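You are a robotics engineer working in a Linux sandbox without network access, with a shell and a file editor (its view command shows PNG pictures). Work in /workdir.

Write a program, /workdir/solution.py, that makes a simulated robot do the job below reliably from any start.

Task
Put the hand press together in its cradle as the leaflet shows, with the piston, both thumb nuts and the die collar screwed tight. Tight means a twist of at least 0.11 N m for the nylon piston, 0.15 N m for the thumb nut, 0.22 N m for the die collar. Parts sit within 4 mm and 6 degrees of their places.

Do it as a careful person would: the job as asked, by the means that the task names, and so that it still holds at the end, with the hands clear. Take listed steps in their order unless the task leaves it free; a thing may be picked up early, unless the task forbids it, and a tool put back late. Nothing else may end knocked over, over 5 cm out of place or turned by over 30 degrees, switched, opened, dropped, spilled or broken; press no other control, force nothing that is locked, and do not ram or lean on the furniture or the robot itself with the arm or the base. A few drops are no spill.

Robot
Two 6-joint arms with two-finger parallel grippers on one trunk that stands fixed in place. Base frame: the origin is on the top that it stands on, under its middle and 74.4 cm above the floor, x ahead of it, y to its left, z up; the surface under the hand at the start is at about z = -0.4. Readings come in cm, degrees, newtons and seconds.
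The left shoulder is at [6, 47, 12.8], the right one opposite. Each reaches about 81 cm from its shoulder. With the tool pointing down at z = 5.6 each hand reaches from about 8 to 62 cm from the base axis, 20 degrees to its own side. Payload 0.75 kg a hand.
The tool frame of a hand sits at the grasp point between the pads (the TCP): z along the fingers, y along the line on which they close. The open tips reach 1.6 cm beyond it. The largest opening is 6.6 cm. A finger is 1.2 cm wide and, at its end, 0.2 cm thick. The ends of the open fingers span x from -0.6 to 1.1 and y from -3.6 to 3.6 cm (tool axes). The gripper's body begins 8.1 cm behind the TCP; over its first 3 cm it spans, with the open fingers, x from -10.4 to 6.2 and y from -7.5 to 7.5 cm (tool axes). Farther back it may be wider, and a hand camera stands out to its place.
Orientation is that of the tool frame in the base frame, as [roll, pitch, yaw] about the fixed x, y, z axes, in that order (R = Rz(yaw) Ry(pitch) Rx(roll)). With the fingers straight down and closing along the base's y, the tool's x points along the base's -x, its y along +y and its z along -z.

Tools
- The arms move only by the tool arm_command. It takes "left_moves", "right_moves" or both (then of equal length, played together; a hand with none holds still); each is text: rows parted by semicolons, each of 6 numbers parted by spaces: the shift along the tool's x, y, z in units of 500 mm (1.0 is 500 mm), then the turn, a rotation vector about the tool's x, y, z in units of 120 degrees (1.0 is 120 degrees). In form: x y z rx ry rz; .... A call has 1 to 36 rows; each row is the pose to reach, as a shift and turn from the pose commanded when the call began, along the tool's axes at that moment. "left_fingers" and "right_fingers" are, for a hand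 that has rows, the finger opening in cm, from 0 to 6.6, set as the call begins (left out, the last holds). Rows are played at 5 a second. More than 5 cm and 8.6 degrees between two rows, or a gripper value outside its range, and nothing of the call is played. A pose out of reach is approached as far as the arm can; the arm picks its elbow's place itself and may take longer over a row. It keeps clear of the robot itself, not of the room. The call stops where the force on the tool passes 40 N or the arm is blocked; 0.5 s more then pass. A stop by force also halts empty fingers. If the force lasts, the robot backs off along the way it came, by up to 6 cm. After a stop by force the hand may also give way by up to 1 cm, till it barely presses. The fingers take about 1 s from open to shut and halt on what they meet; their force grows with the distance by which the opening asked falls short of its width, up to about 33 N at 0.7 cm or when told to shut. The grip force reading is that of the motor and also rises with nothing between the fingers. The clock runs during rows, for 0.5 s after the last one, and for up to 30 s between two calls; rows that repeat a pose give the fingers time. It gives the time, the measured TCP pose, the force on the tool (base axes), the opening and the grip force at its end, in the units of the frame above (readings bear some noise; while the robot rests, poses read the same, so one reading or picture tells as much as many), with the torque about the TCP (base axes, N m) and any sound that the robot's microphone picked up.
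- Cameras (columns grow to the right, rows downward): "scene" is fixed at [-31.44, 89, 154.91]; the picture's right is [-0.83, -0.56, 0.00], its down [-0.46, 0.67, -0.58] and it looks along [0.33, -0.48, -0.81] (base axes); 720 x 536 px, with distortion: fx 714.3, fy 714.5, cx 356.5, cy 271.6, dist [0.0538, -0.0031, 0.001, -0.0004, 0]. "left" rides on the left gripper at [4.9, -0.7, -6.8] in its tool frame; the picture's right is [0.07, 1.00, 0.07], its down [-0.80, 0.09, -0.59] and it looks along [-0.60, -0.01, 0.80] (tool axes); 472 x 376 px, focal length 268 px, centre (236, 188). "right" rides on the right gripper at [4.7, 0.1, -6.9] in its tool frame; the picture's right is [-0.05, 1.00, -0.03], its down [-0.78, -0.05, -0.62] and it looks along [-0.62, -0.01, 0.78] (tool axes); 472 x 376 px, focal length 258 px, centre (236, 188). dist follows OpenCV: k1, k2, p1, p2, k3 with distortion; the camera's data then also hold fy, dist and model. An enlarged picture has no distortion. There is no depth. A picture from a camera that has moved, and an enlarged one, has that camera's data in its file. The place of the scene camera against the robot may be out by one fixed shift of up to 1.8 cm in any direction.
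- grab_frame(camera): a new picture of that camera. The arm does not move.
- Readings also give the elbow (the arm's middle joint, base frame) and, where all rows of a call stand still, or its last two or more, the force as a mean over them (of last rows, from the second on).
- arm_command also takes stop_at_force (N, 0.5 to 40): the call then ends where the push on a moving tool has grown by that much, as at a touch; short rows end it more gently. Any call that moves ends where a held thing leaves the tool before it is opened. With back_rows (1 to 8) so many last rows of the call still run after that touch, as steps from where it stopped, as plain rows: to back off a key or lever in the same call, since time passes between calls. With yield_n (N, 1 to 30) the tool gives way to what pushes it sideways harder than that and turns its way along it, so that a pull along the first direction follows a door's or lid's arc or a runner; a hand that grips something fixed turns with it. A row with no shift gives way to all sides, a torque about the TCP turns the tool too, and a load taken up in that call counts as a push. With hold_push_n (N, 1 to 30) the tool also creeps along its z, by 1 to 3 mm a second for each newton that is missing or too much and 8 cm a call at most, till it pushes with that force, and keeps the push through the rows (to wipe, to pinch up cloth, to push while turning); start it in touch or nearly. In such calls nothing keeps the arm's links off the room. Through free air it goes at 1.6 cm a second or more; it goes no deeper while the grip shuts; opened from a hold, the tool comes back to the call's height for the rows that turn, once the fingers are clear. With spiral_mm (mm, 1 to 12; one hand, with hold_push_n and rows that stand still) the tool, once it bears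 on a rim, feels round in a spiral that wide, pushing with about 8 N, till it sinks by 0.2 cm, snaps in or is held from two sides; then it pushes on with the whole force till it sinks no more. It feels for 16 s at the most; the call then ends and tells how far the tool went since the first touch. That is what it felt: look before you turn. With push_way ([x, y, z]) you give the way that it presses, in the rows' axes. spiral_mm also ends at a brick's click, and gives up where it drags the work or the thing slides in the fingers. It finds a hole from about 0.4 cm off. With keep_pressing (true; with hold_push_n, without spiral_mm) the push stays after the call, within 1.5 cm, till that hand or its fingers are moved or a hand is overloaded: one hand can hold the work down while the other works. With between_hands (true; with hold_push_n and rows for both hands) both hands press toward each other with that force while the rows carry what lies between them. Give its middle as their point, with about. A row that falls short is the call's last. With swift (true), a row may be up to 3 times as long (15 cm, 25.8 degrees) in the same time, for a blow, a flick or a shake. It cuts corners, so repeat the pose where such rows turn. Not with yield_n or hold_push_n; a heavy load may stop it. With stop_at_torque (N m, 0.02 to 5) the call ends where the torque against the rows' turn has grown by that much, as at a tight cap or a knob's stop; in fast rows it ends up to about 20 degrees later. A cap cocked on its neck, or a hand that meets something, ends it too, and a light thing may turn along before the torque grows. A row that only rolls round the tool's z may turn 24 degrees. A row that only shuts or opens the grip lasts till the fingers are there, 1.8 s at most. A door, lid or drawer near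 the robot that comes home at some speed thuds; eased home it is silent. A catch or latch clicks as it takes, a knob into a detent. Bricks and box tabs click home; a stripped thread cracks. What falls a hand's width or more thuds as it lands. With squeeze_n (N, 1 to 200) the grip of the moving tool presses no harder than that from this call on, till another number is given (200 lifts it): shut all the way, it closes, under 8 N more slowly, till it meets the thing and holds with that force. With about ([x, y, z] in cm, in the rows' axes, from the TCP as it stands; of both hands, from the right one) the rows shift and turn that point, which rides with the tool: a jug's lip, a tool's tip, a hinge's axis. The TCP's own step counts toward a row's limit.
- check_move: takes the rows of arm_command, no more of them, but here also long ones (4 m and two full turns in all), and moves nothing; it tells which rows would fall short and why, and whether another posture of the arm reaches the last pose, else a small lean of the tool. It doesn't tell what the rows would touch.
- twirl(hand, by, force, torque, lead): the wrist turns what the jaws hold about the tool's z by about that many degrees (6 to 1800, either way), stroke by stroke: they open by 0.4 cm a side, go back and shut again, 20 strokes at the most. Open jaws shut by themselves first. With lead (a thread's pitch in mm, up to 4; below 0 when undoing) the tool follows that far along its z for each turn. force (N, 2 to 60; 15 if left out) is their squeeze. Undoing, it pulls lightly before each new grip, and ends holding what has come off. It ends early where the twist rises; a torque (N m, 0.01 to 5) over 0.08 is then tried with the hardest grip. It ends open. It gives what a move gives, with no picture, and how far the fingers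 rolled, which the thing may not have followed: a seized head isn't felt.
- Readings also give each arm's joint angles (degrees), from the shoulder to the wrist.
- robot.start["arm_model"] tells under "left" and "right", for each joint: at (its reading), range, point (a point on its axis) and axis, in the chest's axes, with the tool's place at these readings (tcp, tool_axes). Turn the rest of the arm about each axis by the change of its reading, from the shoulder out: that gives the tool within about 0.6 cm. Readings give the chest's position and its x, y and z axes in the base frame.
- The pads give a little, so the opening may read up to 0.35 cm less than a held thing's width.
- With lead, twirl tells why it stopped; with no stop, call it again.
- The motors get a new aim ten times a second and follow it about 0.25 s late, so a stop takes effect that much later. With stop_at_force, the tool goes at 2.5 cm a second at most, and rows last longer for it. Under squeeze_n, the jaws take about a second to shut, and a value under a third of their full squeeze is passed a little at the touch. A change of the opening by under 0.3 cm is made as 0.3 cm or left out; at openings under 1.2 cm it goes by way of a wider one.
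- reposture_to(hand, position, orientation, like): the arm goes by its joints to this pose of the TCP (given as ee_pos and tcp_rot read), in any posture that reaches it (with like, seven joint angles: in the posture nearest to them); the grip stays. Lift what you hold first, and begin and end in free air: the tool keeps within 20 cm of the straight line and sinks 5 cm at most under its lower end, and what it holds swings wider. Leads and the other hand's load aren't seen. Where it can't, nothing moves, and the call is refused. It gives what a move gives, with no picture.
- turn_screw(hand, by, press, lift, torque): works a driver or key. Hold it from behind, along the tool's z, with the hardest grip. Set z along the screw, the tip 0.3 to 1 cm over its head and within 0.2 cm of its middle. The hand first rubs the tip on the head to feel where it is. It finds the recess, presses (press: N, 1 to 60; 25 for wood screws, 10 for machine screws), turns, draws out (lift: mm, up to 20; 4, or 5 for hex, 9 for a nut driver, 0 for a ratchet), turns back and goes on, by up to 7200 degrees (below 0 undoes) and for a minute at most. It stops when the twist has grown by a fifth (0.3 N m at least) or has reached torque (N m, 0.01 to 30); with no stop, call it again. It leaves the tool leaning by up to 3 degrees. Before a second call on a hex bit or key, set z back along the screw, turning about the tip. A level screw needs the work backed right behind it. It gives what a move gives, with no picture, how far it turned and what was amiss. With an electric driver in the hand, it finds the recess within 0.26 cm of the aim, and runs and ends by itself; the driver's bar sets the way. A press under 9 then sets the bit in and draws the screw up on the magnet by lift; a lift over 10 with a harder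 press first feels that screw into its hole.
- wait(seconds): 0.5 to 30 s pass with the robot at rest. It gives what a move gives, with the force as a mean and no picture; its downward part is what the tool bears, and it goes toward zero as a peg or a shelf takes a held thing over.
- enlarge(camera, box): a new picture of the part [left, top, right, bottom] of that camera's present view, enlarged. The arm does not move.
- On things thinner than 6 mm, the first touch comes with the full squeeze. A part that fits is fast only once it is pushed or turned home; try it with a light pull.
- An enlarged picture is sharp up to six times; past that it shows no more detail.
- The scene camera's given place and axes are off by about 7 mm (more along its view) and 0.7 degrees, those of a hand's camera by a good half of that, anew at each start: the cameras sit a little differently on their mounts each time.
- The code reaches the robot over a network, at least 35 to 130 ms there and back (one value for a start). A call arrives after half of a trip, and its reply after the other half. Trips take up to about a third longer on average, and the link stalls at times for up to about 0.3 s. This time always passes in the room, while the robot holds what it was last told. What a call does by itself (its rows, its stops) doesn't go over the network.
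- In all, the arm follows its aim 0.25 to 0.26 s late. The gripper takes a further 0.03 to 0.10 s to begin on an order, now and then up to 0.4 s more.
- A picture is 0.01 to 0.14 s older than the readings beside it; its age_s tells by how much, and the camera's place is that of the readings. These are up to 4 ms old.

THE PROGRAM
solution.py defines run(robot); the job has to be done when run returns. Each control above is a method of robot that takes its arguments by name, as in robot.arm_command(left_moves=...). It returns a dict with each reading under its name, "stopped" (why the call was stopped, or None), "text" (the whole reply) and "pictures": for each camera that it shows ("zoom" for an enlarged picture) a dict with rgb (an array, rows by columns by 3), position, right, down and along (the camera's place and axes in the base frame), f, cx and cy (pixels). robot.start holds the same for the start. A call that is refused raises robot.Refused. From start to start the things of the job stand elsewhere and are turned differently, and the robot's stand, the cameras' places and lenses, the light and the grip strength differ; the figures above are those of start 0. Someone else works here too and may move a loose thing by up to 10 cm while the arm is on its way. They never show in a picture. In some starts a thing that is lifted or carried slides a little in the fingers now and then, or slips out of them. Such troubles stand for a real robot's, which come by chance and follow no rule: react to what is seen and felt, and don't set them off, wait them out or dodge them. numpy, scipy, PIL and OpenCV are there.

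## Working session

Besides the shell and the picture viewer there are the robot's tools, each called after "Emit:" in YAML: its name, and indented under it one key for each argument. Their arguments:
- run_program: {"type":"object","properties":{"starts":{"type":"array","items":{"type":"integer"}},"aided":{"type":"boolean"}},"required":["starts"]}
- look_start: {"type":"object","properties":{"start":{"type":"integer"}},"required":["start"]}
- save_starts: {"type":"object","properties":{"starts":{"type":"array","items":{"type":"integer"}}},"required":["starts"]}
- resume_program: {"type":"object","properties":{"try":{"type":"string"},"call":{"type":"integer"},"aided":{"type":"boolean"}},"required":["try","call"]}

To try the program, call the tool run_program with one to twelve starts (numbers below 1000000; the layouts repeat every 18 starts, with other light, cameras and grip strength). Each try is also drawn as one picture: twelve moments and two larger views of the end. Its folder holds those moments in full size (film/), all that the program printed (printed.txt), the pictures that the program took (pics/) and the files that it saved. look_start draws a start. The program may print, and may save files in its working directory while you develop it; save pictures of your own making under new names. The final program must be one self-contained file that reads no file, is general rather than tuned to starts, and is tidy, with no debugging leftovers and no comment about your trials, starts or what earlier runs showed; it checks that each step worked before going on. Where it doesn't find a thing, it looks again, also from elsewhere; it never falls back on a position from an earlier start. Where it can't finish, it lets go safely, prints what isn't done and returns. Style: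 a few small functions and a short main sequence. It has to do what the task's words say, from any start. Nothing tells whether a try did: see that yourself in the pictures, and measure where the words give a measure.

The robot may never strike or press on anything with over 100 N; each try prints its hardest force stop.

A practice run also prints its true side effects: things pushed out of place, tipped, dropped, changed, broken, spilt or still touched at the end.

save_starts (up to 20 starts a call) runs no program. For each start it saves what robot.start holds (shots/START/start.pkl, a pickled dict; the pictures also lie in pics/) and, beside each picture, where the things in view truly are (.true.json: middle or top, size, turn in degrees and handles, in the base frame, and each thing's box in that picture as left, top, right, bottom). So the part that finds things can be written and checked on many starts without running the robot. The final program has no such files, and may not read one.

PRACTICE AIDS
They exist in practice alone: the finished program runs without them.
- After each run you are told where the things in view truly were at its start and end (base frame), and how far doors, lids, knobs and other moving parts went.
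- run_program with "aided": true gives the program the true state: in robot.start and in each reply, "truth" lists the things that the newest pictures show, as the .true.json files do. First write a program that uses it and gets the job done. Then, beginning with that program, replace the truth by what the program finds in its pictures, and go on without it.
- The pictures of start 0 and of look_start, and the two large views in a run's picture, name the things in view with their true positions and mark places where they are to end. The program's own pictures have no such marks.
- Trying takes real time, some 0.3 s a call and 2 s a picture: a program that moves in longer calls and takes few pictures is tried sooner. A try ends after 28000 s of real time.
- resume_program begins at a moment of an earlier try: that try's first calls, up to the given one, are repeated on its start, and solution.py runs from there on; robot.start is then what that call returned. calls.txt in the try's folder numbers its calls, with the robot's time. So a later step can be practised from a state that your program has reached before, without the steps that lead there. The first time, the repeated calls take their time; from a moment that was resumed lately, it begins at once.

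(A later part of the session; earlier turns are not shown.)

```bash
cd /workdir; cat src/65* src/70*
```

```text
# ---------------------------------------------------------------- looking

# Tool poses over an arm's own side of the bench: x, y and z, then yaw, roll and pitch.
LOOKOUTS = [(24, 45, 25, 30, 0, 12), (33, 45, 19, 60, 12, 0), (42, 46, 24, -20, -12, 5), (40, 42, 20, 45, 0, -12),
            (27, 40, 18, -60, 0, -12), (22, 36, 27, 0, 15, 15), (38, 32, 18, -10, -15, -10), (30, 28, 26, -75, 0, 10),
            (19, 24, 20, 10, -15, 0), (33, 16, 24, 50, 12, 8), (27, 10, 18, -80, 15, -10), (18, 8, 24, -10, 0, 12),
            (26, 0, 19, 30, -12, 0), (33, 6, 20, -35, 10, -15), (30, 20, 22, 100, 0, 0)]
WHOLE_BENCH = (0, -72), (74, 72)
SMALL_PARTS = ("barrel", "piston", "collar", "nut", "nut", "die")
GLIMPSED = 0.28


def lookouts(arm, near):
    """The arm's poses for wide views, turned toward a place if one is given."""
    for x, y, z, yaw, roll, pitch in LOOKOUTS:
        place = np.array([x, arm.sign * y, z])
        if near is None:
            yield pose(place, rz(arm.sign * yaw) @ rx(arm.sign * roll) @ ry(pitch) @ DOWN)
        else:
            pitch = np.clip(32 - heading((z + 7, norm((near - place)[:2]) + 5)), -10, 20)
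            yield pose(place, rz(heading(near - place)) @ ry(pitch) @ DOWN)


def scan(bench, near=None):
    """Wide views of the whole bench, or a few of one place."""
    stands = [(arm, T) for arm in bench.arms for T in lookouts(arm, near)
              if arm.solve(T, spare=3) is not None and bench.room(arm, T) > 2]
    if near is not None:
        order = np.argsort([norm(T[:3, 3] - near) for _, T in stands])
        stands = [stands[k] for k in sorted(order[:7])]
    views = []
    for arm, T in stands:
        go(bench, arm, T)
        views.append(arm.wide_view())
    return views


def survey(bench):
    """Calibrates the arms and finds everything on the bench."""
    for arm in bench.arms[::-1]:
        park(bench, arm)
    views = scan(bench)
    table = bench.table = calibrate(bench.arms, views)
    chart = Map(views, *WHOLE_BENCH, 0.45)
    parts = [search("cradle", None, [table], chart, [])]
    size = parts[0].size
    for name in ("dark bar", "pale bar"):
        parts.append(search(name, size, [table, table + 2], chart, parts))
    dark, pale = parts[1].pose, parts[2].pose
    along = dark[:3, 0] + pale[:3, 0] * np.sign(dark[:3, 0] @ pale[:3, 0])
    fixtures = [Thing("robot", pose(UP * table), 1),
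                Thing("rack", pose(np.r_[(dark + pale)[:2, 3] / 2, table], rz(heading(along))), 1)]
    for name in ("leaflet", "board"):
        fixtures.append(search(name, size if name == "board" else 1, [table], chart, parts + fixtures[1:]))
    chart = Map(views, fixtures[-1].middle[:2] - 27, fixtures[-1].middle[:2] + 27, 0.15)
    for name in SMALL_PARTS:
        parts.append(search(name, size, [table, table + 0.8], chart, parts + fixtures[::2]))
    bench.fixtures, bench.parts, bench.press = fixtures, parts, parts[:1]


def viewpoints(bench, arm, thing):
    """Up to three tool poses from which the hand's camera sees the thing from different sides."""
    top, way_round = thing.outer(thing.shape.corners)[:, 2].max(), np.copysign(1, arm.wrist)
    over = np.r_[thing.middle[:2], max(top + 4, thing.middle[2] + 0.75 * thing.radius)]
    for turns in ((-120, -90, -150, -60, -35), (0, 15, -15), (120, 90, 150, 60, 35)):
        for back, rise, turn in itertools.product((0, 4, 8, 12), (0, 3, 6), turns):
            T = pose(over + UP * rise, rz(arm.bearing(over) + way_round * turn) @ DOWN) @ pose((back, 0, 0))
            if arm.solve(T) is not None and bench.room(arm, T) > 2 and crossing(bench, arm, T):
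                yield T
                break


def perforation(die, view, z):
    """How strongly small dark spots show on the die's face at this height."""
    grid = np.mgrid[-0.9:0.9:61j, -0.9:0.9:61j, z:z:1j].reshape(3, 61, 61).T
    face = cv2.remap(log_image(view.rgb, 1.5).mean(2), view.project(die.outer(grid)).astype(np.float32), None, cv2.INTER_LINEAR)
    closings = [cv2.morphologyEx(face, cv2.MORPH_CLOSE, np.ones(stroke)) for stroke in ((1, 9), (9, 1))]
    return np.percentile((np.minimum(*closings) - face)[norm(grid[..., :2], axis=2) < 0.8], 94)


def upside_down(die, views):
    """Whether the die's holes show on what was taken for its plain face."""
    votes = 0
    for view in views:
        facing = unit(die.inner(view.eye) - die.shape.middle)[2]
        if abs(facing) > 0.3:
            votes += facing * np.sign(perforation(die, view, 1.4 * (facing > 0)) - 0.1)
    return votes < 0


def measured(bench, thing, views, any_way_up=False):
    """The thing fitted to close views. A loose part may lie in another way than it seemed to."""
    others = [other for other in bench.parts
              if other is not thing and norm(other.middle - thing.middle) < other.radius + thing.radius + 3]
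    lean = 1 if thing in bench.press else 8
    terms = views, [0.5, 0.5, 0.3, lean, lean, lean, 0.001], [0.8, 0.5, 0.3, 0.2, 0.15, 0.15]
    best = fit(thing, *terms, others)
    if best.match < 0.55 and thing not in bench.press[1:]:
        shifts = [0.8 * rz(angle)[:, 0] for angle in range(0, 360, 45)] + [0.8 * UP, -0.8 * UP]
        best = improved(best, [moved(thing.pose, shift) for shift in shifts], 0.05, *terms, others=others)
    if any_way_up and (best.match < 0.6 or tilt(best.pose) > 5 and thing.name != "piston"):
        guesses = guesses_for(thing.name, thing.size, [thing.bottom])
        best = improved(best, [moved(g.pose, best.middle * (1, 1, 0)) for g in guesses], 0.03, *terms, others=others)
    if any_way_up and thing.name == "die" and upside_down(best, views):
        best = fit(best.at(moved(best.pose, turn=180 * best.pose[:3, 0], about=best.middle)), *terms, others)
    return best


def update(bench, thing, T):
    """Takes note of a thing's pose. The cradle takes along what stands in it, and the fitted parts slide in it as one."""
    change = T @ inv(thing.pose)
    slide = pose((apply(change, thing.middle) - thing.middle) * (1, 1, 0))
    for part in list(filter(bench.on_press, bench.parts[1:])) if thing in bench.press else []:
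        part.pose = (change if thing is bench.cradle else slide) @ part.pose
    thing.pose = T


def glimpse(bench, arm, thing, leeway):
    """Checks from where the hand is that a thing is still in its place, and returns it as seen."""
    seen = measured(bench, thing, [arm.view_of(thing)])
    if seen.match < GLIMPSED or norm((seen.middle - thing.middle)[:2]) > leeway:
        raise Trouble(f"the {thing.name} has moved")
    return seen


def seek(bench, thing, everywhere):
    """Searches for a thing around the place where it was last seen, or over the whole bench."""
    known, floors = bench.fixtures[::2], [bench.table]
    if thing not in bench.press:
        known += [other for other in bench.parts if other is not thing and other.name in SMALL_PARTS]
        floors = bench.table + np.array([0, 0.8, 2, 2.74 * thing.size])
    views = scan(bench, None if everywhere else thing.middle)
    reach = np.inf if everywhere else 16 + thing.radius
    corners = np.clip((thing.middle[:2] - reach, thing.middle[:2] + reach), *WHOLE_BENCH)
    chart = Map(views, *corners, 0.15 if thing.name in SMALL_PARTS else 0.45)
    seen = search(thing.name, thing.size, floors, chart, known, thing.misses)
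    if not thing.doubts(seen):
        update(bench, thing, seen.pose)


def find(bench, arm, wanted):
    """Measures a thing from close by, after the cradle if it stands in that.

    If one of them has gone it is searched for, or no longer counts as fitted, and the caller has to plan anew.
    """
    views = {thing: [] for thing in (bench.cradle if bench.on_press(wanted) else wanted, wanted)}
    for T in viewpoints(bench, arm, wanted):
        go(bench, arm, T)
        for thing in views:
            views[thing].append(arm.view_of(thing))
    for thing in views:
        seen = measured(bench, thing, views[thing], thing.name in SMALL_PARTS and not bench.on_press(thing))
        fitted = thing in bench.press[1:]
        if thing.doubts(seen) or fitted and norm(seen.middle - thing.middle) > 0.6:
            thing.misses.append(thing.middle)
            if not fitted:
                seek(bench, thing, everywhere=len(thing.misses) % 2 == 0)
            elif thing is bench.press[-1]:
                bench.press.pop()
            raise Trouble(f"the {thing.name} was not where it was expected")
        thing.misses = []
        update(bench, thing, seen.pose)


# ---------------------------------------------------------------- choosing grips and places

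# The width between the fingers, the place of the grip on the part, and how far beyond the TCP it lies.
GRIPS = {"pale bar": (2.2, (8.7, 0, 0.62), 1.1), "dark bar": (2.2, (8.7, 0, 0.62), 1.1),
         "piston": (2.18, (0, 0, 5), 0.6), "barrel": (2.9, (0, 0, 4.8), 0.3), "nut": (2.14, (0, 0, 0.95), 1.1),
         "die": (2.84, (0, 0, 0.7), 1.2), "collar": (3.84, (0, 0, 0.85), 1.0)}
PAD_X = 0.33
HOVER = 2.5


def width(part):
    return GRIPS[part.name][0] * part.size


def grips(part, leans=(0,), shifts=(0,)):
    """Tool poses in the part's frame. Some of them have the fingers level, however the part lies."""
    _, place, depth = GRIPS[part.name]
    spins = (0, 180) if place[0] else heading(part.pose[2]) + np.arange(0, 360, 30)
    return [pose(turn=rz(spin)) @ pose((place + UP * shift) * part.size, ry(lean) @ rx(180)) @ pose((-PAD_X, 0, -depth))
            for lean in leans for spin in spins for shift in shifts]


def ranked(options, cost):
    """The options that can be done, the easiest first."""
    costs = [cost(option) for option in options]
    return [options[k] for k in np.argsort(costs) if costs[k] < np.inf]


def cramp(tool, room):
    """A cost for the clearances of the hand's points; infinite where it would hit something or lie too flat."""
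    room = room - (np.arange(len(room)) < len(PALM))
    if room.min() < -0.15 or tool[2, 2] > -0.35:
        return np.inf
    return (np.minimum(room - 0.8, 0) ** 2).sum() + 2 * (1 + tool[2, 2]) + (180 - tilt(tool)) / 30


def strain(bench, arm, part, T, grip, rise=HOVER + 2):
    """How awkward it is to come down with this grip to the part at the pose T."""
    tool = T @ grip
    joints = arm.solve(tool) if tool[2, 2] < 0 else None
    if joints is None or arm.solve(raised(tool, rise), spare=5) is None:
        return np.inf
    points, floor = apply(tool, hand_points(width(part) + 1)), min(bench.table, part.at(T).bottom)
    room = np.minimum.reduce([bench.distances(points + UP * h, part) for h in (0, 2)] + [points[:, 2] - floor])
    posture = 30 * max(0, arm.stretch(raised(tool, rise)) - 0.86) + abs(joints[3]) / 100 + abs(joints[5]) / 300
    return cramp(tool, room) + posture + 2 * sum(gap(tool, tried) < 1 for tried in bench.grips_tried)


def seat_strain(bench, arm, step, seat, grip):
    return strain(bench, arm, step.part, raised(seat, step.rest), grip, step.entry - step.rest + HOVER)


def builder_for(bench, step):
    """The arm that is to bring the part to its seat. Passing the part over is worth it for an easier reach."""
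    def cost(arm):
        easiest = min(seat_strain(bench, arm, step, seat, grip) for seat in step.seats()[:2] for grip in grips(step.part))
        return easiest + 1.5 * bench.nearest_arms(step.part).index(arm)

    arms = ranked(bench.arms, cost)
    if not arms:
        raise Trouble(f"neither arm reaches the seat of the {step.part.name}")
    return arms[0]


def mounting_grip(bench, arm, step, T):
    """The easiest grip with which the arm takes the part from the pose T to its seat, if there is one."""
    for grip in ranked(grips(step.part.at(T)), lambda grip: strain(bench, arm, step.part, T, grip)):
        if any(seat_strain(bench, arm, step, seat, grip) < np.inf for seat in step.seats()) and arm.allows(T @ grip):
            return grip
    return None


def resting_poses(bench, part, grip):
    """How this grip can leave the part on the bench: as upright as it can. Pairs of cost and pose."""
    poses = [resting(part.name, part.size, rot(unit(grip[:3, 1] * (1, 1, 0)) * angle), bench.table).pose
             for angle in (0, -14, 14, -90, 90, -100, 100, 180)]
    hand = hand_points(width(part))
    options = [(tilt(T) / 2 + cramp(T @ grip, apply(T @ grip, hand)[:, 2] - bench.table), T) for T in poses]
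    return ranked(options, lambda option: option[0])


def staging_grips(bench, arm, part, T):
    """The grips with which the arm can take the part from the pose T and set it down again, the best first."""
    def cost(grip):
        taking = strain(bench, arm, part, T, grip) if abs((T @ grip)[2, 1]) < 0.3 else np.inf
        rests = resting_poses(bench, part, grip) if taking < np.inf else []
        return taking + rests[0][0] if rests else np.inf

    leans = [0] + [side * lean for lean in (20, 35, 45, 55, 65, 90, 140, 145) for side in (1, -1)]
    shifts = {"piston": (0, -1.2, -2.4), "nut": (0, -0.2)}.get(part.name, (0,))
    options = ranked(grips(part.at(T), leans if part.name in SMALL_PARTS else [0], shifts), cost)
    return (grip for grip in options if arm.allows(T @ grip))


def free_place(bench, arm, taker, part, grip, suits):
    """A pose for the part on the bare bench that the arm reaches with this grip and that suits the next taker."""
    def reached(T):
        return (bench.distances(apply(T, part.shape.points[::4] * part.size), part).min() > 2.5
                and strain(bench, arm, part, T, grip, rise=8) < np.inf and arm.allows(T @ grip))

    spots = np.mgrid[12:48:3, -42:43:3, 0:1].reshape(3, -1).T
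    room = bench.distances(spots + UP * bench.table, part)
    used = sum(norm((spots - tried[:3, 3])[:, :2], axis=1) < 5 for tried in bench.grips_tried)
    cost = norm(spots - part.middle, axis=1) / 20 + (norm(spots, axis=1) < 14) + used - room
    for _, rest in resting_poses(bench, part, grip):
        stretch = sum(np.maximum(abs(norm(spots - a.pivots[0], axis=1) - 33) - 10, 0) ** 2
                      for a in (arm, taker if tilt(rest) < 45 else arm))
        order = np.argsort(cost + stretch / 40)
        poses = (pose(spot, rz(arm.bearing(spot) + yaw + 90 - heading((rest @ grip)[:3, 1]))) @ rest
                 for spot in spots[order[room[order] > 3]][:40] for yaw in (0, 30, -30, 60, -60, 90, -90, 130, -130))
        for T in itertools.islice(filter(reached, poses), 120 if tilt(rest) < 45 else 25):
            if suits(T):
                return T
    return None
```

```bash
cd /workdir; cat src/75* src/80*; cat dev/trace.py; cat mk.sh; cat ed.py
```

```text
# ---------------------------------------------------------------- handling

def check_load(arm):
    """Measures how the part sits in the hand, and returns by how much that has changed, mainly sideways."""
    part = arm.load
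    if arm.opening < 0.5:
        raise Trouble(f"the {part.name} is not in the {arm.side} hand")
    pad = arm.tool @ pose((PAD_X, 0, GRIPS[part.name][2]))
    terms = [arm.view_of(part)], [0.15, 0.05, 0.1, 0.7, 4, 1, 0.001], [0.6, 0.4, 0.2, 0.15, 0.15]
    seen = fit(part, *terms, frame=pad)
    if seen.match < (0.55 if part.name in ROUND else 0.8):
        slips = [pose(turn=ry(side * angle)) for side in (1, -1) for angle in (2, 4, 8, 13, 20, 30)]
        slips += [pose(0.6 * ry(angle)[:, 0]) for angle in range(0, 360, 45)]
        seen = improved(seen, [pad @ slip @ inv(pad) @ part.pose for slip in slips], 0.08, *terms, frame=pad)
    change = norm((seen.pose - part.pose)[:3, 3] * (1, 1, 0.15))
    part.pose, part.match, arm.held = seen.pose, seen.match, inv(arm.tool) @ seen.pose
    return change


def sink(arm, depth, force=9):
    """Slowly straight down, by this much or till the tool is held up. Tells whether it got there."""
    goal, lag = arm.tool[2, 3] - depth, 0
    while (left := arm.tool[2, 3] - goal) > 0.05:
        before, step = arm.tool, np.clip(left, 0.15, 0.4 if arm.push < 7 else 0.2)
        arm.follow(line(before, raised(before, -step), 0.21))
        short = step - before[2, 3] + arm.tool[2, 3]
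        lag += short
        if arm.push > (force if short > step / 2 else 34) or lag > 1 + force / 5:
            return False
    return True


def relax(arm):
    """Takes the pressure off a tool that is held up, without lifting it."""
    for _ in range(15):
        if arm.push > 4:
            arm.move(raised(arm.tool, 0.1 + arm.push / 50), pace=0.2)


def stir(arm):
    """A small spiral, out and back in, which lets a hole find the rim under it."""
    arm.follow([moved(arm.tool, 0.4 * np.sin(np.pi * k / 32) * rz(45 * k)[:, 0]) for k in range(33)])


def home_in(arm, target, tip, tolerance=0.05):
    """Comes down to a tool pose, again and again with a corrected aim, till this point of the tool is in place."""
    start = moved(target, 2 * UP + unit(np.cross(UP, target[:3, 3] - arm.pivots[0])))
    run_up = line(target, start, 0.6)[1:] + line(start, raised(target, 1.6), 0.3) + line(raised(target, 1.6), target, 0.2)
    arm.move(raised(target, 0.6), pace=0.4)
    arm.move(raised(arm.tool, (target - arm.tool)[2, 3]), pace=0.2)
    miss = turn = np.zeros(3)
    for attempt in range(10):
        arm.follow([moved(target, 0.75 * miss, turn / 2, apply(target, tip))] + run_up)
        miss, turn = apply(arm.tool, tip) - apply(target, tip), rotvec(arm.tool @ inv(target))
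        if max(norm(miss[:2]), abs(miss[2]) / 5, abs(turn[2]) / 10) < tolerance * (1 + attempt / 10):
            return


def take_hold(bench, arm, part, grip, squeeze):
    tool, pad = part.pose @ grip, (PAD_X, 0, GRIPS[part.name][2])
    bench.grips_tried.append(tool)
    go(bench, arm, raised(tool, HOVER + 2))
    arm.grip(width(part) + 1)
    home_in(arm, raised(tool, HOVER + 0.3), pad, 0.13)
    glimpse(bench, arm, part, 0.4)
    sink(arm, (apply(arm.tool, pad) - apply(tool, pad))[2])
    miss = apply(arm.tool, pad) - apply(tool, pad)
    if norm(miss[:2]) > 0.45 or miss[2] > 0.25:
        raise Trouble(f"the fingers did not get round the {part.name}")
    relax(arm)
    arm.grip(0, squeeze)
    arm.load, arm.held = part, inv(arm.tool) @ part.pose
    arm.held[1, 3] -= (arm.held @ grip)[1, 3]


def pick(bench, arm, part, grip):
    take_hold(bench, arm, part, grip, squeeze=200)
    withdraw(bench, arm)
    check_load(arm)


def release(bench, arm):
    relax(arm)
    part, arm.load = arm.load, None
    arm.grip(max(arm.opening, width(part)) + 0.8)
    withdraw(bench, arm)


def set_down(bench, arm, taker, suits):
    """Leaves the part in the hand on the bare bench."""
    def hover(T):
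        return raised(T @ inv(arm.held), HOVER + 0.5)

    part = arm.load
    withdraw(bench, arm)
    place = free_place(bench, arm, taker, part, inv(arm.held), lambda T: suits(T) and crossing(bench, arm, hover(T)))
    if place is None:
        raise Trouble(f"there is no place for the {part.name}")
    go(bench, arm, hover(place))
    check_load(arm)
    arm.move(raised(place @ inv(arm.held), 1), pace=0.4)
    sink(arm, part.pose[2, 3] - place[2, 3] + 0.6)
    release(bench, arm)
    if tilt(place) < 45:
        upright = resting(part.name, part.size, rz(heading(part.pose[:3, 0])), bench.table).pose
        part.pose = moved(upright, part.middle * (1, 1, 0))


def lower(bench, arm, step, aside):
    """Tries to bring the part in the hand down onto its seat, and tells whether it went on."""
    seats = ranked(step.seats(), lambda seat: seat_strain(bench, arm, step, seat, inv(arm.held)))
    if not seats or abs(arm.opening - width(step.part)) > 0.55:
        raise Trouble(f"the {step.part.name} sits too awkwardly in the hand")
    aim = moved(seats[0], np.r_[aside, step.entry + 0.4])
    go(bench, arm, raised(aim @ inv(arm.held), HOVER - 0.4))
    check_load(arm)
    glimpse(bench, arm, bench.cradle, 1)
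    home_in(arm, aim @ inv(arm.held), arm.held[:3, 3])
    if check_load(arm) > 0.1:
        return False
    for height in sorted({max(step.entry - 1.5, step.rest), step.rest}, reverse=True):
        for stirs_left in (2, 1, 0):
            if sink(arm, step.height() - height + 0.15) or step.height() < height + 0.25 or not stirs_left:
                break
            stir(arm)
        check_load(arm)
        if step.height() > height + 0.35:
            return False
    return True


def skew(bench, part):
    """The turn that would bring a part level and into line with the cradle."""
    yaw = heading(part.pose[:3, 0])
    return rotvec(rz(yaw + wrapped(heading(bench.cradle.pose[:3, 0]) - yaw, 180)) @ part.pose[:3, :3].T)


def square_up(bench, arm):
    """Turns the part in the hand about its own axis into line with the cradle, and levels it."""
    for _ in range(3):
        check_load(arm)
        turn, axis = skew(bench, arm.load), arm.load.pose[:3, 3]
        rise = np.cross(np.radians(turn), arm.tool[:3, 3] - axis)[2]
        if abs(turn[2]) < 0.6 and abs(rise) < 0.25:
            return
        arm.settle(moved(arm.tool, UP * rise, UP * turn, axis), 0.06 + arm.load.radius / 200)


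def straighten(bench, arm, part, tolerance):
    """Brings the barrel, or the bar on it, into line, so that the bar will pass the studs and the cradle's posts."""
    for _ in range(3):
        options = ranked(grips(part), lambda grip: strain(bench, arm, part, part.pose, grip))
        if abs(skew(bench, part)[2]) < tolerance or not options:
            return
        take_hold(bench, arm, part, options[0], squeeze=6)
        try:
            square_up(bench, arm)
        finally:
            release(bench, arm)
        find(bench, arm, part)


def mount(bench, arm, step):
    part = step.part
    for aside in ((0, 0), (0, 0), (0.13, 0), (-0.13, 0), (0, 0.13), (0, -0.13)):
        if lower(bench, arm, step, aside):
            if step.push_fit:
                arm.grip(0, squeeze=4)
                stir(arm)
            if step.push_fit or part.name == "barrel":
                relax(arm)
                square_up(bench, arm)
            release(bench, arm)
            part.pose = min((raised(seat, step.rest) for seat in step.seats()), key=lambda T: gap(T, part.pose))
            return
    raise Trouble(f"the {part.name} does not go on")


def press_home(bench, arm, step):
    """Pushes the bar down with a fingertip on either side of the barrel."""
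    bar = step.part
    straighten(bench, arm, bar, 1.3)
    yaw = arm.bearing(bar.middle) + wrapped(heading(bar.pose[:3, 1]) - arm.bearing(bar.middle), 180)
    tool = pose(bar.outer((0, 0, BAR)), rz(yaw) @ DOWN) @ pose((-PAD_X, 0, -2))
    go(bench, arm, raised(tool, 2))
    home_in(arm, tool, (PAD_X, 0, 1.6), 0.08)
    sink(arm, step.height() + 0.8, force=34)
    relax(arm)
    bar.pose = raised(bar.pose, np.clip((arm.tool - tool)[2, 3] + 0.4, -step.height(), 0))


def tighten(arm, enough):
    """Turns on in small steps with the hardest grip till the twist is enough, and returns the most that it felt."""
    def twist():
        arm.roll(2.9)
        return arm.twist

    idle = np.mean([twist() for _ in range(4)])
    arm.grip(0)
    twists, most = [twist() for _ in range(2)], 0
    while len(twists) < 11 and most < enough:
        twists.append(twist())
        most = max(most, np.median(twists[-3:]) - idle)
    return most


def follow_thread(bench, arm, step, height):
    """Notes where the part stands between the open fingers, since the press may shift under the strokes."""
    part, place = step.part, GRIPS[step.part.name][1]
    part.pose = raised(step.seats()[0], max(height, 0))
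    shift = glimpse(bench, arm, part, 0.7).outer(place) - part.outer(place)
    update(bench, step.base, moved(step.base.pose, shift * (1, 1, 0)))
    if norm(apply(inv(arm.tool), part.outer(place))[:2]) > 0.6:
        raise Trouble(f"the {part.name} is not between the fingers")
    return part.outer(place)


def screw(bench, arm, step):
    """Runs the part down its thread stroke by stroke till it resists, then tightens it."""
    part, (_, place, depth) = step.part, GRIPS[step.part.name]
    height, clear, centre = step.height(), width(part) + 0.8, part.outer(place)
    first, last, depth = -155, 155, depth - 0.5
    if step.aside:
        # Beside the barrel, the fingers have room only while the gap between them faces it.
        first, last = wrapped(arm.bearing(centre) - heading(step.base.middle - centre), 180) + np.array([-35, 35])
        depth += 0.45
    tool = pose(centre + UP * depth, rz(arm.bearing(centre) - first) @ DOWN)
    go(bench, arm, raised(tool, 5.5))
    arm.grip(clear)
    home_in(arm, raised(tool, 3.8), UP, 0.12)
    sink(arm, arm.tool[2, 3] - tool[2, 3])
    step.engaged, resisted, twists = True, False, [0, 0]
    while height > -0.5 and len(twists) < 14:
        tool[:3, 3] = follow_thread(bench, arm, step, height) + UP * depth
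        arm.roll(first - arm.wrist)
        arm.nudge(moved(tool, turn=UP * rotvec(arm.tool @ inv(tool))[2]))
        try:
            if resisted:
                twists.append(tighten(arm, step.torque + 0.04))
                if twists[-1] > step.torque + 0.04 or min(twists[-3:]) > step.torque:
                    return
            arm.grip(0, squeeze=180 * step.torque)
            resisted = arm.roll(last - arm.wrist, pace=10, stop_at_torque=0.06 + 0.45 * step.torque)
        finally:
            arm.grip(clear)
        height -= step.pitch * (arm.wrist - first) / 360
    raise Trouble(f"the {part.name} does not come tight")


# ---------------------------------------------------------------- the job

ATTEMPTS = 15


class Step:
    """A part and its seat on a base: `level` above the cradle's foot, and `aside` from the base's axis.

    Coming down, the part first touches at the height `entry` above its seat and stops by itself at `rest`.
    """

    def __init__(self, cradle, part, base, level, entry, rest=0.0, aside=0.0, pitch=0.0, torque=0.0, push_fit=False):
        self.cradle, self.part, self.base, self.level, self.aside = cradle, part, base, level, aside
        self.entry, self.rest = entry * part.size, rest * part.size
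        self.pitch, self.torque, self.push_fit = pitch, torque, push_fit
        self.engaged, self.attempts = False, 0

    def seats(self):
        """The seated pose, in each of the turns that come to the same."""
        level = self.cradle.outer(UP * self.level)
        mouth = self.base.outer((self.aside, 0, self.base.inner(level + UP * self.entry)[2]))
        turns = range(0, 360, 30 if self.part.name in ROUND else 180)
        return [pose(np.r_[mouth[:2], level[2]], rz(heading(self.cradle.pose[:3, 0]) + turn)) for turn in turns]

    def height(self):
        return self.part.pose[2, 3] - self.seats()[0][2, 3]

    def within(self, height):
        """Whether the part sits squarely over its seat, no higher than this."""
        T, turnable = inv(self.seats()[0]) @ self.part.pose, self.part.name in ROUND
        in_line = turnable or abs(wrapped(heading(T[:3, 0]), 180)) < 15
        level = tilt(T) < (8 if turnable or height > 1 else 3)
        return in_line and level and norm(T[:2, 3]) < (0.8 if self.engaged else 0.5) and -0.35 < T[2, 3] < height

    def begun(self):
        if self.engaged and norm((self.part.pose - self.seats()[0])[:2, 3]) < 1:
            return True
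        return self.within(self.rest + 0.4 if self.pitch or self.push_fit else 0.25)


def leaflet_steps(bench):
    """The steps in the leaflet's order. The first nut is gone over again once the second has drawn the bar down."""
    cradle, dark, pale, barrel, piston, collar, *nuts, die = bench.parts
    first_nut, second_nut = (Step(cradle, nut, barrel, 8.28, entry=1.19, rest=0.58, aside=x, pitch=0.08, torque=0.15)
                             for nut, x in zip(nuts, (STUD_X, -STUD_X)))
    return [Step(cradle, pale, cradle, 4.12, entry=4.96),
            Step(cradle, piston, pale, 5.44, entry=1.22, rest=0.42, pitch=0.11, torque=0.11),
            Step(cradle, barrel, pale, 6.75, entry=5.27),
            Step(cradle, dark, barrel, 7.08, entry=5.88, rest=5.7, push_fit=True),
            first_nut, second_nut, first_nut,
            Step(cradle, die, barrel, 12.48, entry=0.48, rest=0.2),
            Step(cradle, collar, die, 11.98, entry=1.9, rest=0.45, pitch=0.15, torque=0.22)]


def stage(bench, arm, builder, step):
    """Sets the part where the builder can take it or, failing that, where it can be stood up."""
    part = step.part

    def suits(T):
        if tilt(T) < 45:
            return all(mounting_grip(bench, builder, step, raised(T, height)) is not None for height in (4, 0))
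        grip = next(staging_grips(bench, arm, part, T), None)
        return grip is not None and tilt(resting_poses(bench, part, grip)[0][1]) < 45

    find(bench, arm, part)
    for grip in itertools.islice(staging_grips(bench, arm, part, part.pose), 6):
        if free_place(bench, arm, builder, part, grip, suits) is not None:
            pick(bench, arm, part, grip)
            set_down(bench, arm, builder, suits)
            return
    raise Trouble(f"there is no way to take hold of the {part.name}")


def fetch(bench, step):
    """Brings the part to its seat or, where no one grip does that, to a better place on the bench."""
    part, builder = step.part, builder_for(bench, step)
    hides_base = bench.on_press(part) and step.base is not bench.cradle
    if hides_base or mounting_grip(bench, builder, step, part.pose) is None:
        stage(bench, bench.nearest_arms(part)[0], builder, step)
        return
    find(bench, builder, step.base)
    if step.push_fit:
        straighten(bench, builder, step.base, 1)
    find(bench, builder, part)
    grip = mounting_grip(bench, builder, step, part.pose)
    if grip is not None:
        pick(bench, builder, part, grip)
        mount(bench, builder, step)


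def finish(bench, step):
    """Presses or screws home a part that has been begun, and tells whether it is then seen in its seat."""
    arm = min(bench.arms, key=lambda arm: norm(step.part.middle - arm.pivots[0]) - 3 * (arm is bench.active))
    find(bench, arm, step.part)
    if not (step.pitch or step.push_fit):
        return step.within(0.25)
    for leeway in (0.15, 0.25, 0.33):
        if not step.begun():
            return False
        (screw if step.pitch else press_home)(bench, arm, step)
        find(bench, arm, step.part)
        if step.within(leeway):
            return True
    if step.push_fit and step.height() > step.rest - 0.5:
        fetch(bench, step)
    return False


def empty_hands(bench):
    """Sets down whatever a hand still holds."""
    for arm in bench.arms:
        if arm.load:
            arm.grip(0)
            if arm.opening > 0.5:
                set_down(bench, arm, arm, lambda T: True)
            else:
                arm.load.pose[2, 3] = bench.table
                release(bench, arm)


def attempt(bench, step):
    empty_hands(bench)
    if not step.begun():
        fetch(bench, step)
    if step.begun() and finish(bench, step):
        bench.press.append(step.part)
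        bench.grips_tried = []


def assemble(bench, troubles):
    """Works at the first step that is not done, till there is none or one has failed too often."""
    steps = leaflet_steps(bench)
    while len(bench.press) <= len(steps):
        step = steps[len(bench.press) - 1]
        step.attempts += 1
        if step.attempts > ATTEMPTS:
            raise Trouble(f"the {step.part.name} could not be fitted")
        try:
            attempt(bench, step)
        except troubles as trouble:
            print(f"{step.part.name}: {trouble}")


def run(robot):
    bench, troubles = Bench(robot), (Trouble, robot.Refused)
    try:
        survey(bench)
        assemble(bench, troubles)
        print("The press is put together.")
    except troubles as trouble:
        left = [part.name for part in bench.parts if part not in bench.press]
        print(f"Stopped, as {trouble}. Not fitted: {', '.join(left) or 'all parts'}.")
    for tidy_up in (empty_hands, lambda bench: bench.active and park(bench, bench.active)):
        try:
            tidy_up(bench)
        except troubles as trouble:
            print(f"While clearing the hands: {trouble}.")
# ---- development tracing (appended to the build; not part of the final program)
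import pickle as _pk, time as _time, os as _os, types as _types, traceback as _tb
np.set_printoptions(precision=2,suppress=True,linewidth=220)
_S=_types.SimpleNamespace(n=0,t=0,k=0,bench=None,truth=[],t0=_time.time(),robot=None)
def _v6(T): return np.r_[T[:3,3],rotvec(T)]
import builtins as _bi, fcntl as _fc, ctypes as _ct, gc as _gc
def _say(*a): _bi.print('%4d %5.0f'%(_S.n,_S.t),*a,flush=True,file=open('trace.txt','a'))
def print(*a): _bi.print(_S.n,*[str(x)[:130] for x in a]); _say('!!',*a)
def _lock():
    if not _S.lock: _S.lock=open('/tmp/lock%d'%(_os.getpid()%2),'w'); _fc.flock(_S.lock,_fc.LOCK_EX)
def _unlock():
    _gc.collect(); _ct.CDLL('libc.so.6').malloc_trim(0)
    if _S.lock: _S.lock.close(); _S.lock=None
_S.lock=None; cv2.setNumThreads(1)
class _Proxy:
    def __init__(s,r,start=None): s._r=r; s.start=start or r.start; s.Refused=r.Refused
    def __getattr__(s,name):
        def call(**k):
            r=getattr(s._r,name)(**k); _S.n+=1; _S.t=r.get('t',_S.t)
            if r.get('truth'): _S.truth=r['truth']
            x=[l for l in r['text'].split('\n') if any(w in l.lower() for w in('sound','heard','short','reach','thud','crack','click'))]
            if name=='arm_command':
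                side='left' if 'left_moves' in k else 'right'; rows=k[side+'_moves'].split(';')
                _dump('call',n=_S.n,t=_S.t,side=side,rows=len(rows),last=np.array(rows[-1].split(),float)*[50,50,50,120,120,120],opts={a:b for a,b in k.items() if 'moves' not in a},
                      where=[f.name for f in _tb.extract_stack()[:-2] if f.name not in('_','<lambda>')][-4:],reply={a:b for a,b in r.items() if a.startswith(side) or a=='stopped'})
            if x and name not in('enlarge','check_move'): _say('      TEXT',' | '.join(x)[:200])
            return r
        return call
_WORD={'pale bar':'pale','dark bar':'dark','barrel':'barrel','die':'steel','piston':'piston','nut':'nut','collar':'collar','cradle':'cradle'}
def _true(th):
    ts=[t for t in _S.truth if _WORD.get(th.name,'?') in t['name']]
    if not ts: return ''
    t=min(ts,key=lambda t:norm(th.middle-t['centre'])); return 'true d%s tilt %s yaw %s'%(np.round(th.middle-t['centre'],1),t['tilt'],t['yaw'])
def _pack(v):
    return dict(side=v.arm.side,jpg=cv2.imencode('.jpg',v.rgb,[cv2.IMWRITE_JPEG_QUALITY,96,cv2.IMWRITE_JPEG_SAMPLING_FACTOR,cv2.IMWRITE_JPEG_SAMPLING_FACTOR_444])[1],**{k:getattr(v,k) for k in('joints','opening','read','lens')})
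def _state():
    b=_S.bench; f=lambda L:[(t.name,t.pose.copy(),t.size,t.match) for t in L]
    return dict(n=_S.n,t=_S.t,errors=[a.errors for a in b.arms],table=b.table,fixtures=f(b.fixtures),parts=f(b.parts),press=[b.parts.index(p) for p in b.press],
                active=b.active and b.arms.index(b.active),loads=[(a.load and b.parts.index(a.load),a.held) for a in b.arms],truth=_S.truth)
_LOG=[0,0]
def _dump(kind,**d):
    blob=_pk.dumps(dict(kind=kind,**d)); _LOG[1]+=len(blob)
    if _LOG[1]>30e6: _LOG[:]=_LOG[0]+1,len(blob)
    open('log%d.pkl'%_LOG[0],'ab').write(blob)
def _wrap(name):
    def deco(f):
        old=globals()[name]; globals()[name]=lambda *a,**k:f(old,*a,**k)
    return deco
_view_of=Arm.view_of
def _vo(arm,th): _S.view=_view_of(arm,th); return _S.view
Arm.view_of=_vo
@_wrap('scan')
def _(old,b,*a):
    _S.bench=b; v=old(b,*a); _dump('scan',views=[_pack(x) for x in v],state=_state()); _say('scan',len(v)); _unlock(); _lock(); return v
@_wrap('survey')
def _(old,b):
    _S.bench=b
    if _RESUME:
        st=_RESUME; _S.n=st['n']; b.table=st['table']; b.fixtures,b.parts=([Thing(*a) for a in st[k]] for k in('fixtures','parts')); b.press=[b.parts[k] for k in st['press']]
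        b.active=None if st['active'] is None else b.arms[st['active']]
        for a,e,(l,h) in zip(b.arms,st['errors'],st['loads']): a.errors=e; a.take(_S.now); a.load=None if l is None else b.parts[l]; a.held=h
        return
    old(b); _unlock(); _say('survey table %.2f size %.3f real %.0f'%(b.table,b.parts[0].size,_time.time()-_S.t0),' | '.join('%s %.2f (%.0f,%.0f) t%.0f'%(t.name[:4],t.match,*t.middle[:2],tilt(t.pose)) for t in b.parts+b.fixtures[2:]))
@_wrap('measured')
def _(old,b,th,views,*a):
    st=_state(); r=old(b,th,views,*a); _dump('measured',views=[_pack(x) for x in views],state=st,index=b.parts.index(th),result=(r.pose,r.match))
    _S.seen=r
    if _S.quiet: return r
    _say('   see',b.active.side[0],th.name,len(views),'m%.2f'%r.match,'at',r.middle,'moved',r.middle-th.middle,'tilt %.1f'%tilt(r.pose),_true(r)); return r
@_wrap('check_load')
def _(old,*a):
    arm=a[-1]; st=_state(); h=arm.held; r=old(*a); _dump('load',views=[_pack(_S.view)],state=st,index=_S.bench.parts.index(arm.load),result=(arm.load.pose,arm.load.match))
    _say('   hand',arm.load.name,'m%.2f'%arm.load.match,'open %.2f'%(arm.opening-width(arm.load)),'shift',apply(arm.held,arm.load.shape.middle)-apply(h,arm.load.shape.middle),'turn',np.round(rotvec(arm.held@inv(h)),1),_true(arm.load)); return r
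@_wrap('home_in')
def _(old,arm,T,tip,*a):
    n=_S.n; r=old(arm,T,tip,*a); _say('   home',_S.n-n-2,apply(arm.tool,tip)-apply(T,tip),np.round(rotvec(arm.tool@inv(T)),1),'elbow %.0f'%arm.joints[2]); return r
@_wrap('sink')
def _(old,arm,d,*a,**k):
    T=arm.tool; r=old(arm,d,*a,**k); _say('   sink %.2f'%d,r,arm.tool[:3,3]-T[:3,3],'push %.0f'%arm.push); return r
@_wrap('pick')
def _(old,b,arm,part,G):
    _say(' pick',arm.side,part.name,'lean %.0f'%(180-tilt(G)),'strain %.1f'%strain(b,arm,part,part.pose,G)); return old(b,arm,part,G)
@_wrap('set_down')
def _(old,b,arm,*a):
    p=arm.load; old(b,arm,*a); _say(' set down',p.name,p.middle)
@_wrap('lower')
def _(old,b,arm,step,*a):
    r=old(b,arm,step,*a); _say(' lower',step.part.name,r,'height %.2f'%step.height()); return r
@_wrap('tighten')
def _(old,arm,need):
    tw=[]; roll=arm.roll
    def r(*a,**k): roll(*a,**k); tw.append(arm.twist)
    arm.roll=r
    try: res=old(arm,need)
    finally: del arm.roll
    _say(' tighten %.2f'%res,np.array(tw)); return res
@_wrap('finish')
def _(old,b,step):
    r=old(b,step); T=inv(step.seats()[0])@step.part.pose; _say(' finish',step.part.name,r,T[:3,3],'tilt %.1f yaw %.1f'%(tilt(T),wrapped(heading(T[:3,0]),180))); return r
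for _n in('screw','press_home'):
    @_wrap(_n)
    def _(old,b,arm,step):
        T=inv(step.seats()[0])@step.part.pose; _say(' begun',step.part.name,T[:3,3],'tilt %.1f yaw %.1f'%(tilt(T),wrapped(heading(T[:3,0]),180))); return old(b,arm,step)
@_wrap('empty_hands')
def _(old,b):
    _dump('state',state=_state()); _say('attempt'); _S.tries+=1
    if _S.tries>_TRIES: raise SystemError('dev abort')
    return old(b)
@_wrap('seek')
def _(old,b,th,*a,**k):
    old(b,th,*a,**k); _unlock(); _say(' seek',th.name,th.middle,'tilt %.0f'%tilt(th.pose),'m%.2f'%_S.found.match,_S.found.middle,_true(th))
@_wrap('search')
def _(old,*a):
    _S.found=old(*a); return _S.found
@_wrap('stir')
def _(old,arm):
    T=arm.tool; old(arm); _say('   stir',arm.tool[:3,3]-T[:3,3],'push %.0f'%arm.push)
@_wrap('follow_thread')
def _(old,b,arm,step,h):
    _S.quiet=True
    try: return old(b,arm,step,h)
    finally:
        _S.quiet=False; p=GRIPS[step.part.name][1]; _say('      stroke h%.2f m%.2f'%(h,_S.seen.match),_S.seen.outer(p),apply(inv(arm.tool),_S.seen.outer(p)),'w%.0f'%arm.wrist)
_S.quiet=False
@_wrap('attempt')
def _(old,b,step):
    if _S.step is not step:
        if _S.k>=_STEPS: raise SystemError('dev stop')
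        _S.step=step; _S.tries=0; _S.k+=1; _say('=====',step.part.name,'real %.0f'%(_time.time()-_S.t0))
    return old(b,step)
_S.step=None
@_wrap('straighten')
def _(old,b,arm,p,t):
    y=skew(b,p)[2]; old(b,arm,p,t); _say(' straighten',p.name,'%.1f -> %.1f'%(y,skew(b,p)[2]))
@_wrap('shared_marks')
def _(old,v):
    r=old(v); _say('marks',len(r)); return r
def _events(folder):
    import glob
    for f in sorted(glob.glob(folder+'/log*.pkl')):
        with open(f,'rb') as h:
            while h.peek(1): yield _pk.load(h)
_run=run; _RESUME=None; _STEPS=99; _TRIES=6; _S.tries=0; _FROM=None
def run(robot):
    global _RESUME
    start=None
    if _FROM:
        ev=[e for e in _events('/workdir/runs/'+_FROM[0]) if e['kind'] in('start','state','measured')]; start=ev[0]['start']; _RESUME=[e['state'] for e in ev[1:] if e['state']['n']==_FROM[1]][-1]
        _S.now=robot.wait(seconds=.5); _RESUME['n']+=1
    p=_Proxy(robot,start); _dump('start',start=p.start)
    try: _run(p)
    except SystemError: print('DEV ABORT')
    except Exception: _tb.print_exc()
    import resource; print('end real %.0f cpu %.0f rss %.0f'%(_time.time()-_S.t0,_time.process_time(),resource.getrusage(0).ru_maxrss/1e3))
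#!/bin/bash
# ./mk.sh ['python lines']  -> solution.py = src + dev/trace.py + lines   (e.g. "_STEPS=2; _FROM=('031_start126',412)")
cd /workdir; (cat dev/trace.py; echo "$1") > /tmp/extra.py; python3 build.py /tmp/extra.py
import glob
def sub(old,new,count=1):
    hits=[f for f in glob.glob('/workdir/src/*.py')+['/workdir/dev/trace.py','/workdir/dev/fake.py'] if old in open(f).read()]
    assert len(hits)==1,(hits,old)
    s=open(hits[0]).read(); assert s.count(old)==count,(s.count(old),old)
    open(hits[0],'w').write(s.replace(old,new))
def redef(name,new,indent=''):
    """replace a whole def/class"""
    import re
    pat=re.compile(r'^%s(def|class) %s\b.*?(?=\n+^%s\S|\n+^\S|\n*\Z)'%(indent,name,indent),re.S|re.M)
    hits=[f for f in glob.glob('/workdir/src/*.py') if pat.search(open(f).read())]; assert len(hits)==1,(name,hits)
    s=open(hits[0]).read(); assert len(pat.findall(s))==1,name
    open(hits[0],'w').write(pat.sub(lambda m:new.strip('\n'),s))
```

```bash
cd /workdir; grep -l "robot's body" runs/04[0-7]*/trace.txt; grep -h "robot's body" runs/04[0-7]*/trace.txt | cut -c1-220 | head -30; echo; grep -h "   hand " runs/04[0-7]*/trace.txt | grep -v TEXT | awk '{for(i=1;i<=NF;i++) if($i ~ /^m0/ || $i ~ /^m1/) print $i, $4}' | sort | head -50 | tr '\n' ';'
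```

```text
runs/044_start205/trace.txt
runs/045_start220/trace.txt
runs/045_start223/trace.txt
runs/045_start234/trace.txt
runs/047_start264/trace.txt
runs/047_start269/trace.txt
 284   417       TEXT right hand out of reach, approached as far as the arm can: row 5 (row 5: the arm would meet the robot's body; short by 0.3 cm and 0.0 degrees)
 285   418       TEXT right hand out of reach, approached as far as the arm can: row 2 (row 2: the arm would meet the robot's body; short by 0.4 cm and 0.0 degrees)
 286   419       TEXT right hand out of reach, approached as far as the arm can: row 2 (row 2: the arm would meet the robot's body; short by 0.3 cm and 0.0 degrees)
 287   420       TEXT right hand out of reach, approached as far as the arm can: row 2 (row 2: the arm would meet the robot's body; short by 0.4 cm and 0.0 degrees)
 288   421       TEXT right hand out of reach, approached as far as the arm can: row 2 (row 2: the arm would meet the robot's body; short by 0.4 cm and 0.0 degrees)
 289   422       TEXT right hand out of reach, approached as far as the arm can: row 2 (row 2: the arm would meet the robot's body; short by 0.4 cm and 0.0 degrees)
 290   423       TEXT right hand out of reach, approached as far as the arm can: row 2 (row 2: the arm would meet the robot's body; short by 0.4 cm and 0.0 degrees)
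 291   424       TEXT right hand out of reach, approached as far as the arm can: row 2 (row 2: the arm would meet the robot's body; short by 0.4 cm and 0.0 degrees)
 292   425       TEXT right hand out of reach, approached as far as the arm can: row 2 (row 2: the arm would meet the robot's body; short by 0.4 cm and 0.0 degrees)
 427   593       TEXT right hand out of reach, approached as far as the arm can: row 2 (row 2: the arm would meet the robot's body; short by 0.4 cm and 0.0 degrees)
 428   594       TEXT right hand out of reach, approached as far as the arm can: row 2 (row 2: the arm would meet the robot's body; short by 0.5 cm and 0.0 degrees)
 429   594       TEXT right hand out of reach, approached as far as the arm can: row 2 (row 2: the arm would meet the robot's body; short by 0.4 cm and 0.0 degrees)
 430   596       TEXT right hand out of reach, approached as far as the arm can: row 2 (row 2: the arm would meet the robot's body; short by 0.4 cm and 0.0 degrees)
 431   596       TEXT right hand out of reach, approached as far as the arm can: row 2 (row 2: the arm would meet the robot's body; short by 0.4 cm and 0.0 degrees)
 432   597       TEXT right hand out of reach, approached as far as the arm can: row 2 (row 2: the arm would meet the robot's body; short by 0.4 cm and 0.0 degrees)
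 433   598       TEXT right hand out of reach, approached as far as the arm can: row 2 (row 2: the arm would meet the robot's body; short by 0.4 cm and 0.0 degrees)
 391   562       TEXT right hand out of reach, approached as far as the arm can: row 14 (row 14: the arm would meet the robot's body; short by 0.3 cm and 4.0 degrees)
 546   786       TEXT right hand out of reach, approached as far as the arm can: row 2 (row 2: the arm would meet the robot's body; short by 0.4 cm and 0.0 degrees)
 547   787       TEXT right hand out of reach, approached as far as the arm can: row 2 (row 2: the arm would meet the robot's body; short by 0.4 cm and 0.0 degrees)
 548   788       TEXT right hand out of reach, approached as far as the arm can: row 2 (row 2: the arm would meet the robot's body; short by 0.4 cm and 0.0 degrees)
 549   789       TEXT right hand out of reach, approached as far as the arm can: row 2 (row 2: the arm would meet the robot's body; short by 0.4 cm and 0.0 degrees)
 550   790       TEXT right hand out of reach, approached as far as the arm can: row 2 (row 2: the arm would meet the robot's body; short by 0.4 cm and 0.0 degrees)
 551   791       TEXT right hand out of reach, approached as far as the arm can: row 2 (row 2: the arm would meet the robot's body; short by 0.3 cm and 0.0 degrees)
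 552   792       TEXT right hand out of reach, approached as far as the arm can: row 2 (row 2: the arm would meet the robot's body; short by 0.4 cm and 0.0 degrees)
 553   793       TEXT right hand out of reach, approached as far as the arm can: row 2 (row 2: the arm would meet the robot's body; short by 0.4 cm and 0.0 degrees)
 402   490       TEXT right hand out of reach, approached as far as the arm can: row 2 (row 2: the arm would meet the robot's body; short by 0.3 cm and 0.0 degrees)
 404   492       TEXT right hand out of reach, approached as far as the arm can: row 3 (row 3: the arm would meet the robot's body; short by 0.3 cm and 0.0 degrees)
 433   484       TEXT right hand out of reach, approached as far as the arm can: row 4 (row 4: the arm would meet the robot's body; short by 1.9 cm and 0.0 degrees)
 433   484 !! piston: the right arm was stopped: stopped in row 5 (right hand): the arm was blocked (forearm on the robot's body); the commanded pose is now the measured one
 442   522 !! piston: the right arm was stopped: stopped in row 4 (right hand): the arm was blocked (forearm on the robot's body); the commanded pose is now the measured one

m0.09 piston;m0.24 die;m0.28 barrel;m0.29 barrel;m0.36 barrel;m0.44 pale;m0.48 piston;m0.49 barrel;m0.49 collar;m0.49 pale;m0.50 barrel;m0.52 collar;m0.52 collar;m0.53 barrel;m0.53 collar;m0.53 collar;m0.53 collar;m0.53 collar;m0.54 collar;m0.54 collar;m0.54 collar;m0.54 collar;m0.54 pale;m0.55 collar;m0.55 collar;m0.55 collar;m0.55 collar;m0.55 collar;m0.55 collar;m0.55 collar;m0.55 nut;m0.55 pale;m0.55 pale;m0.55 piston;m0.56 collar;m0.56 collar;m0.56 collar;m0.56 die;m0.56 die;m0.56 pale;m0.56 piston;m0.57 collar;m0.57 collar;m0.57 collar;m0.57 collar;m0.57 nut;m0.57 piston;m0.57 piston;m0.57 piston;m0.58 collar;
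```

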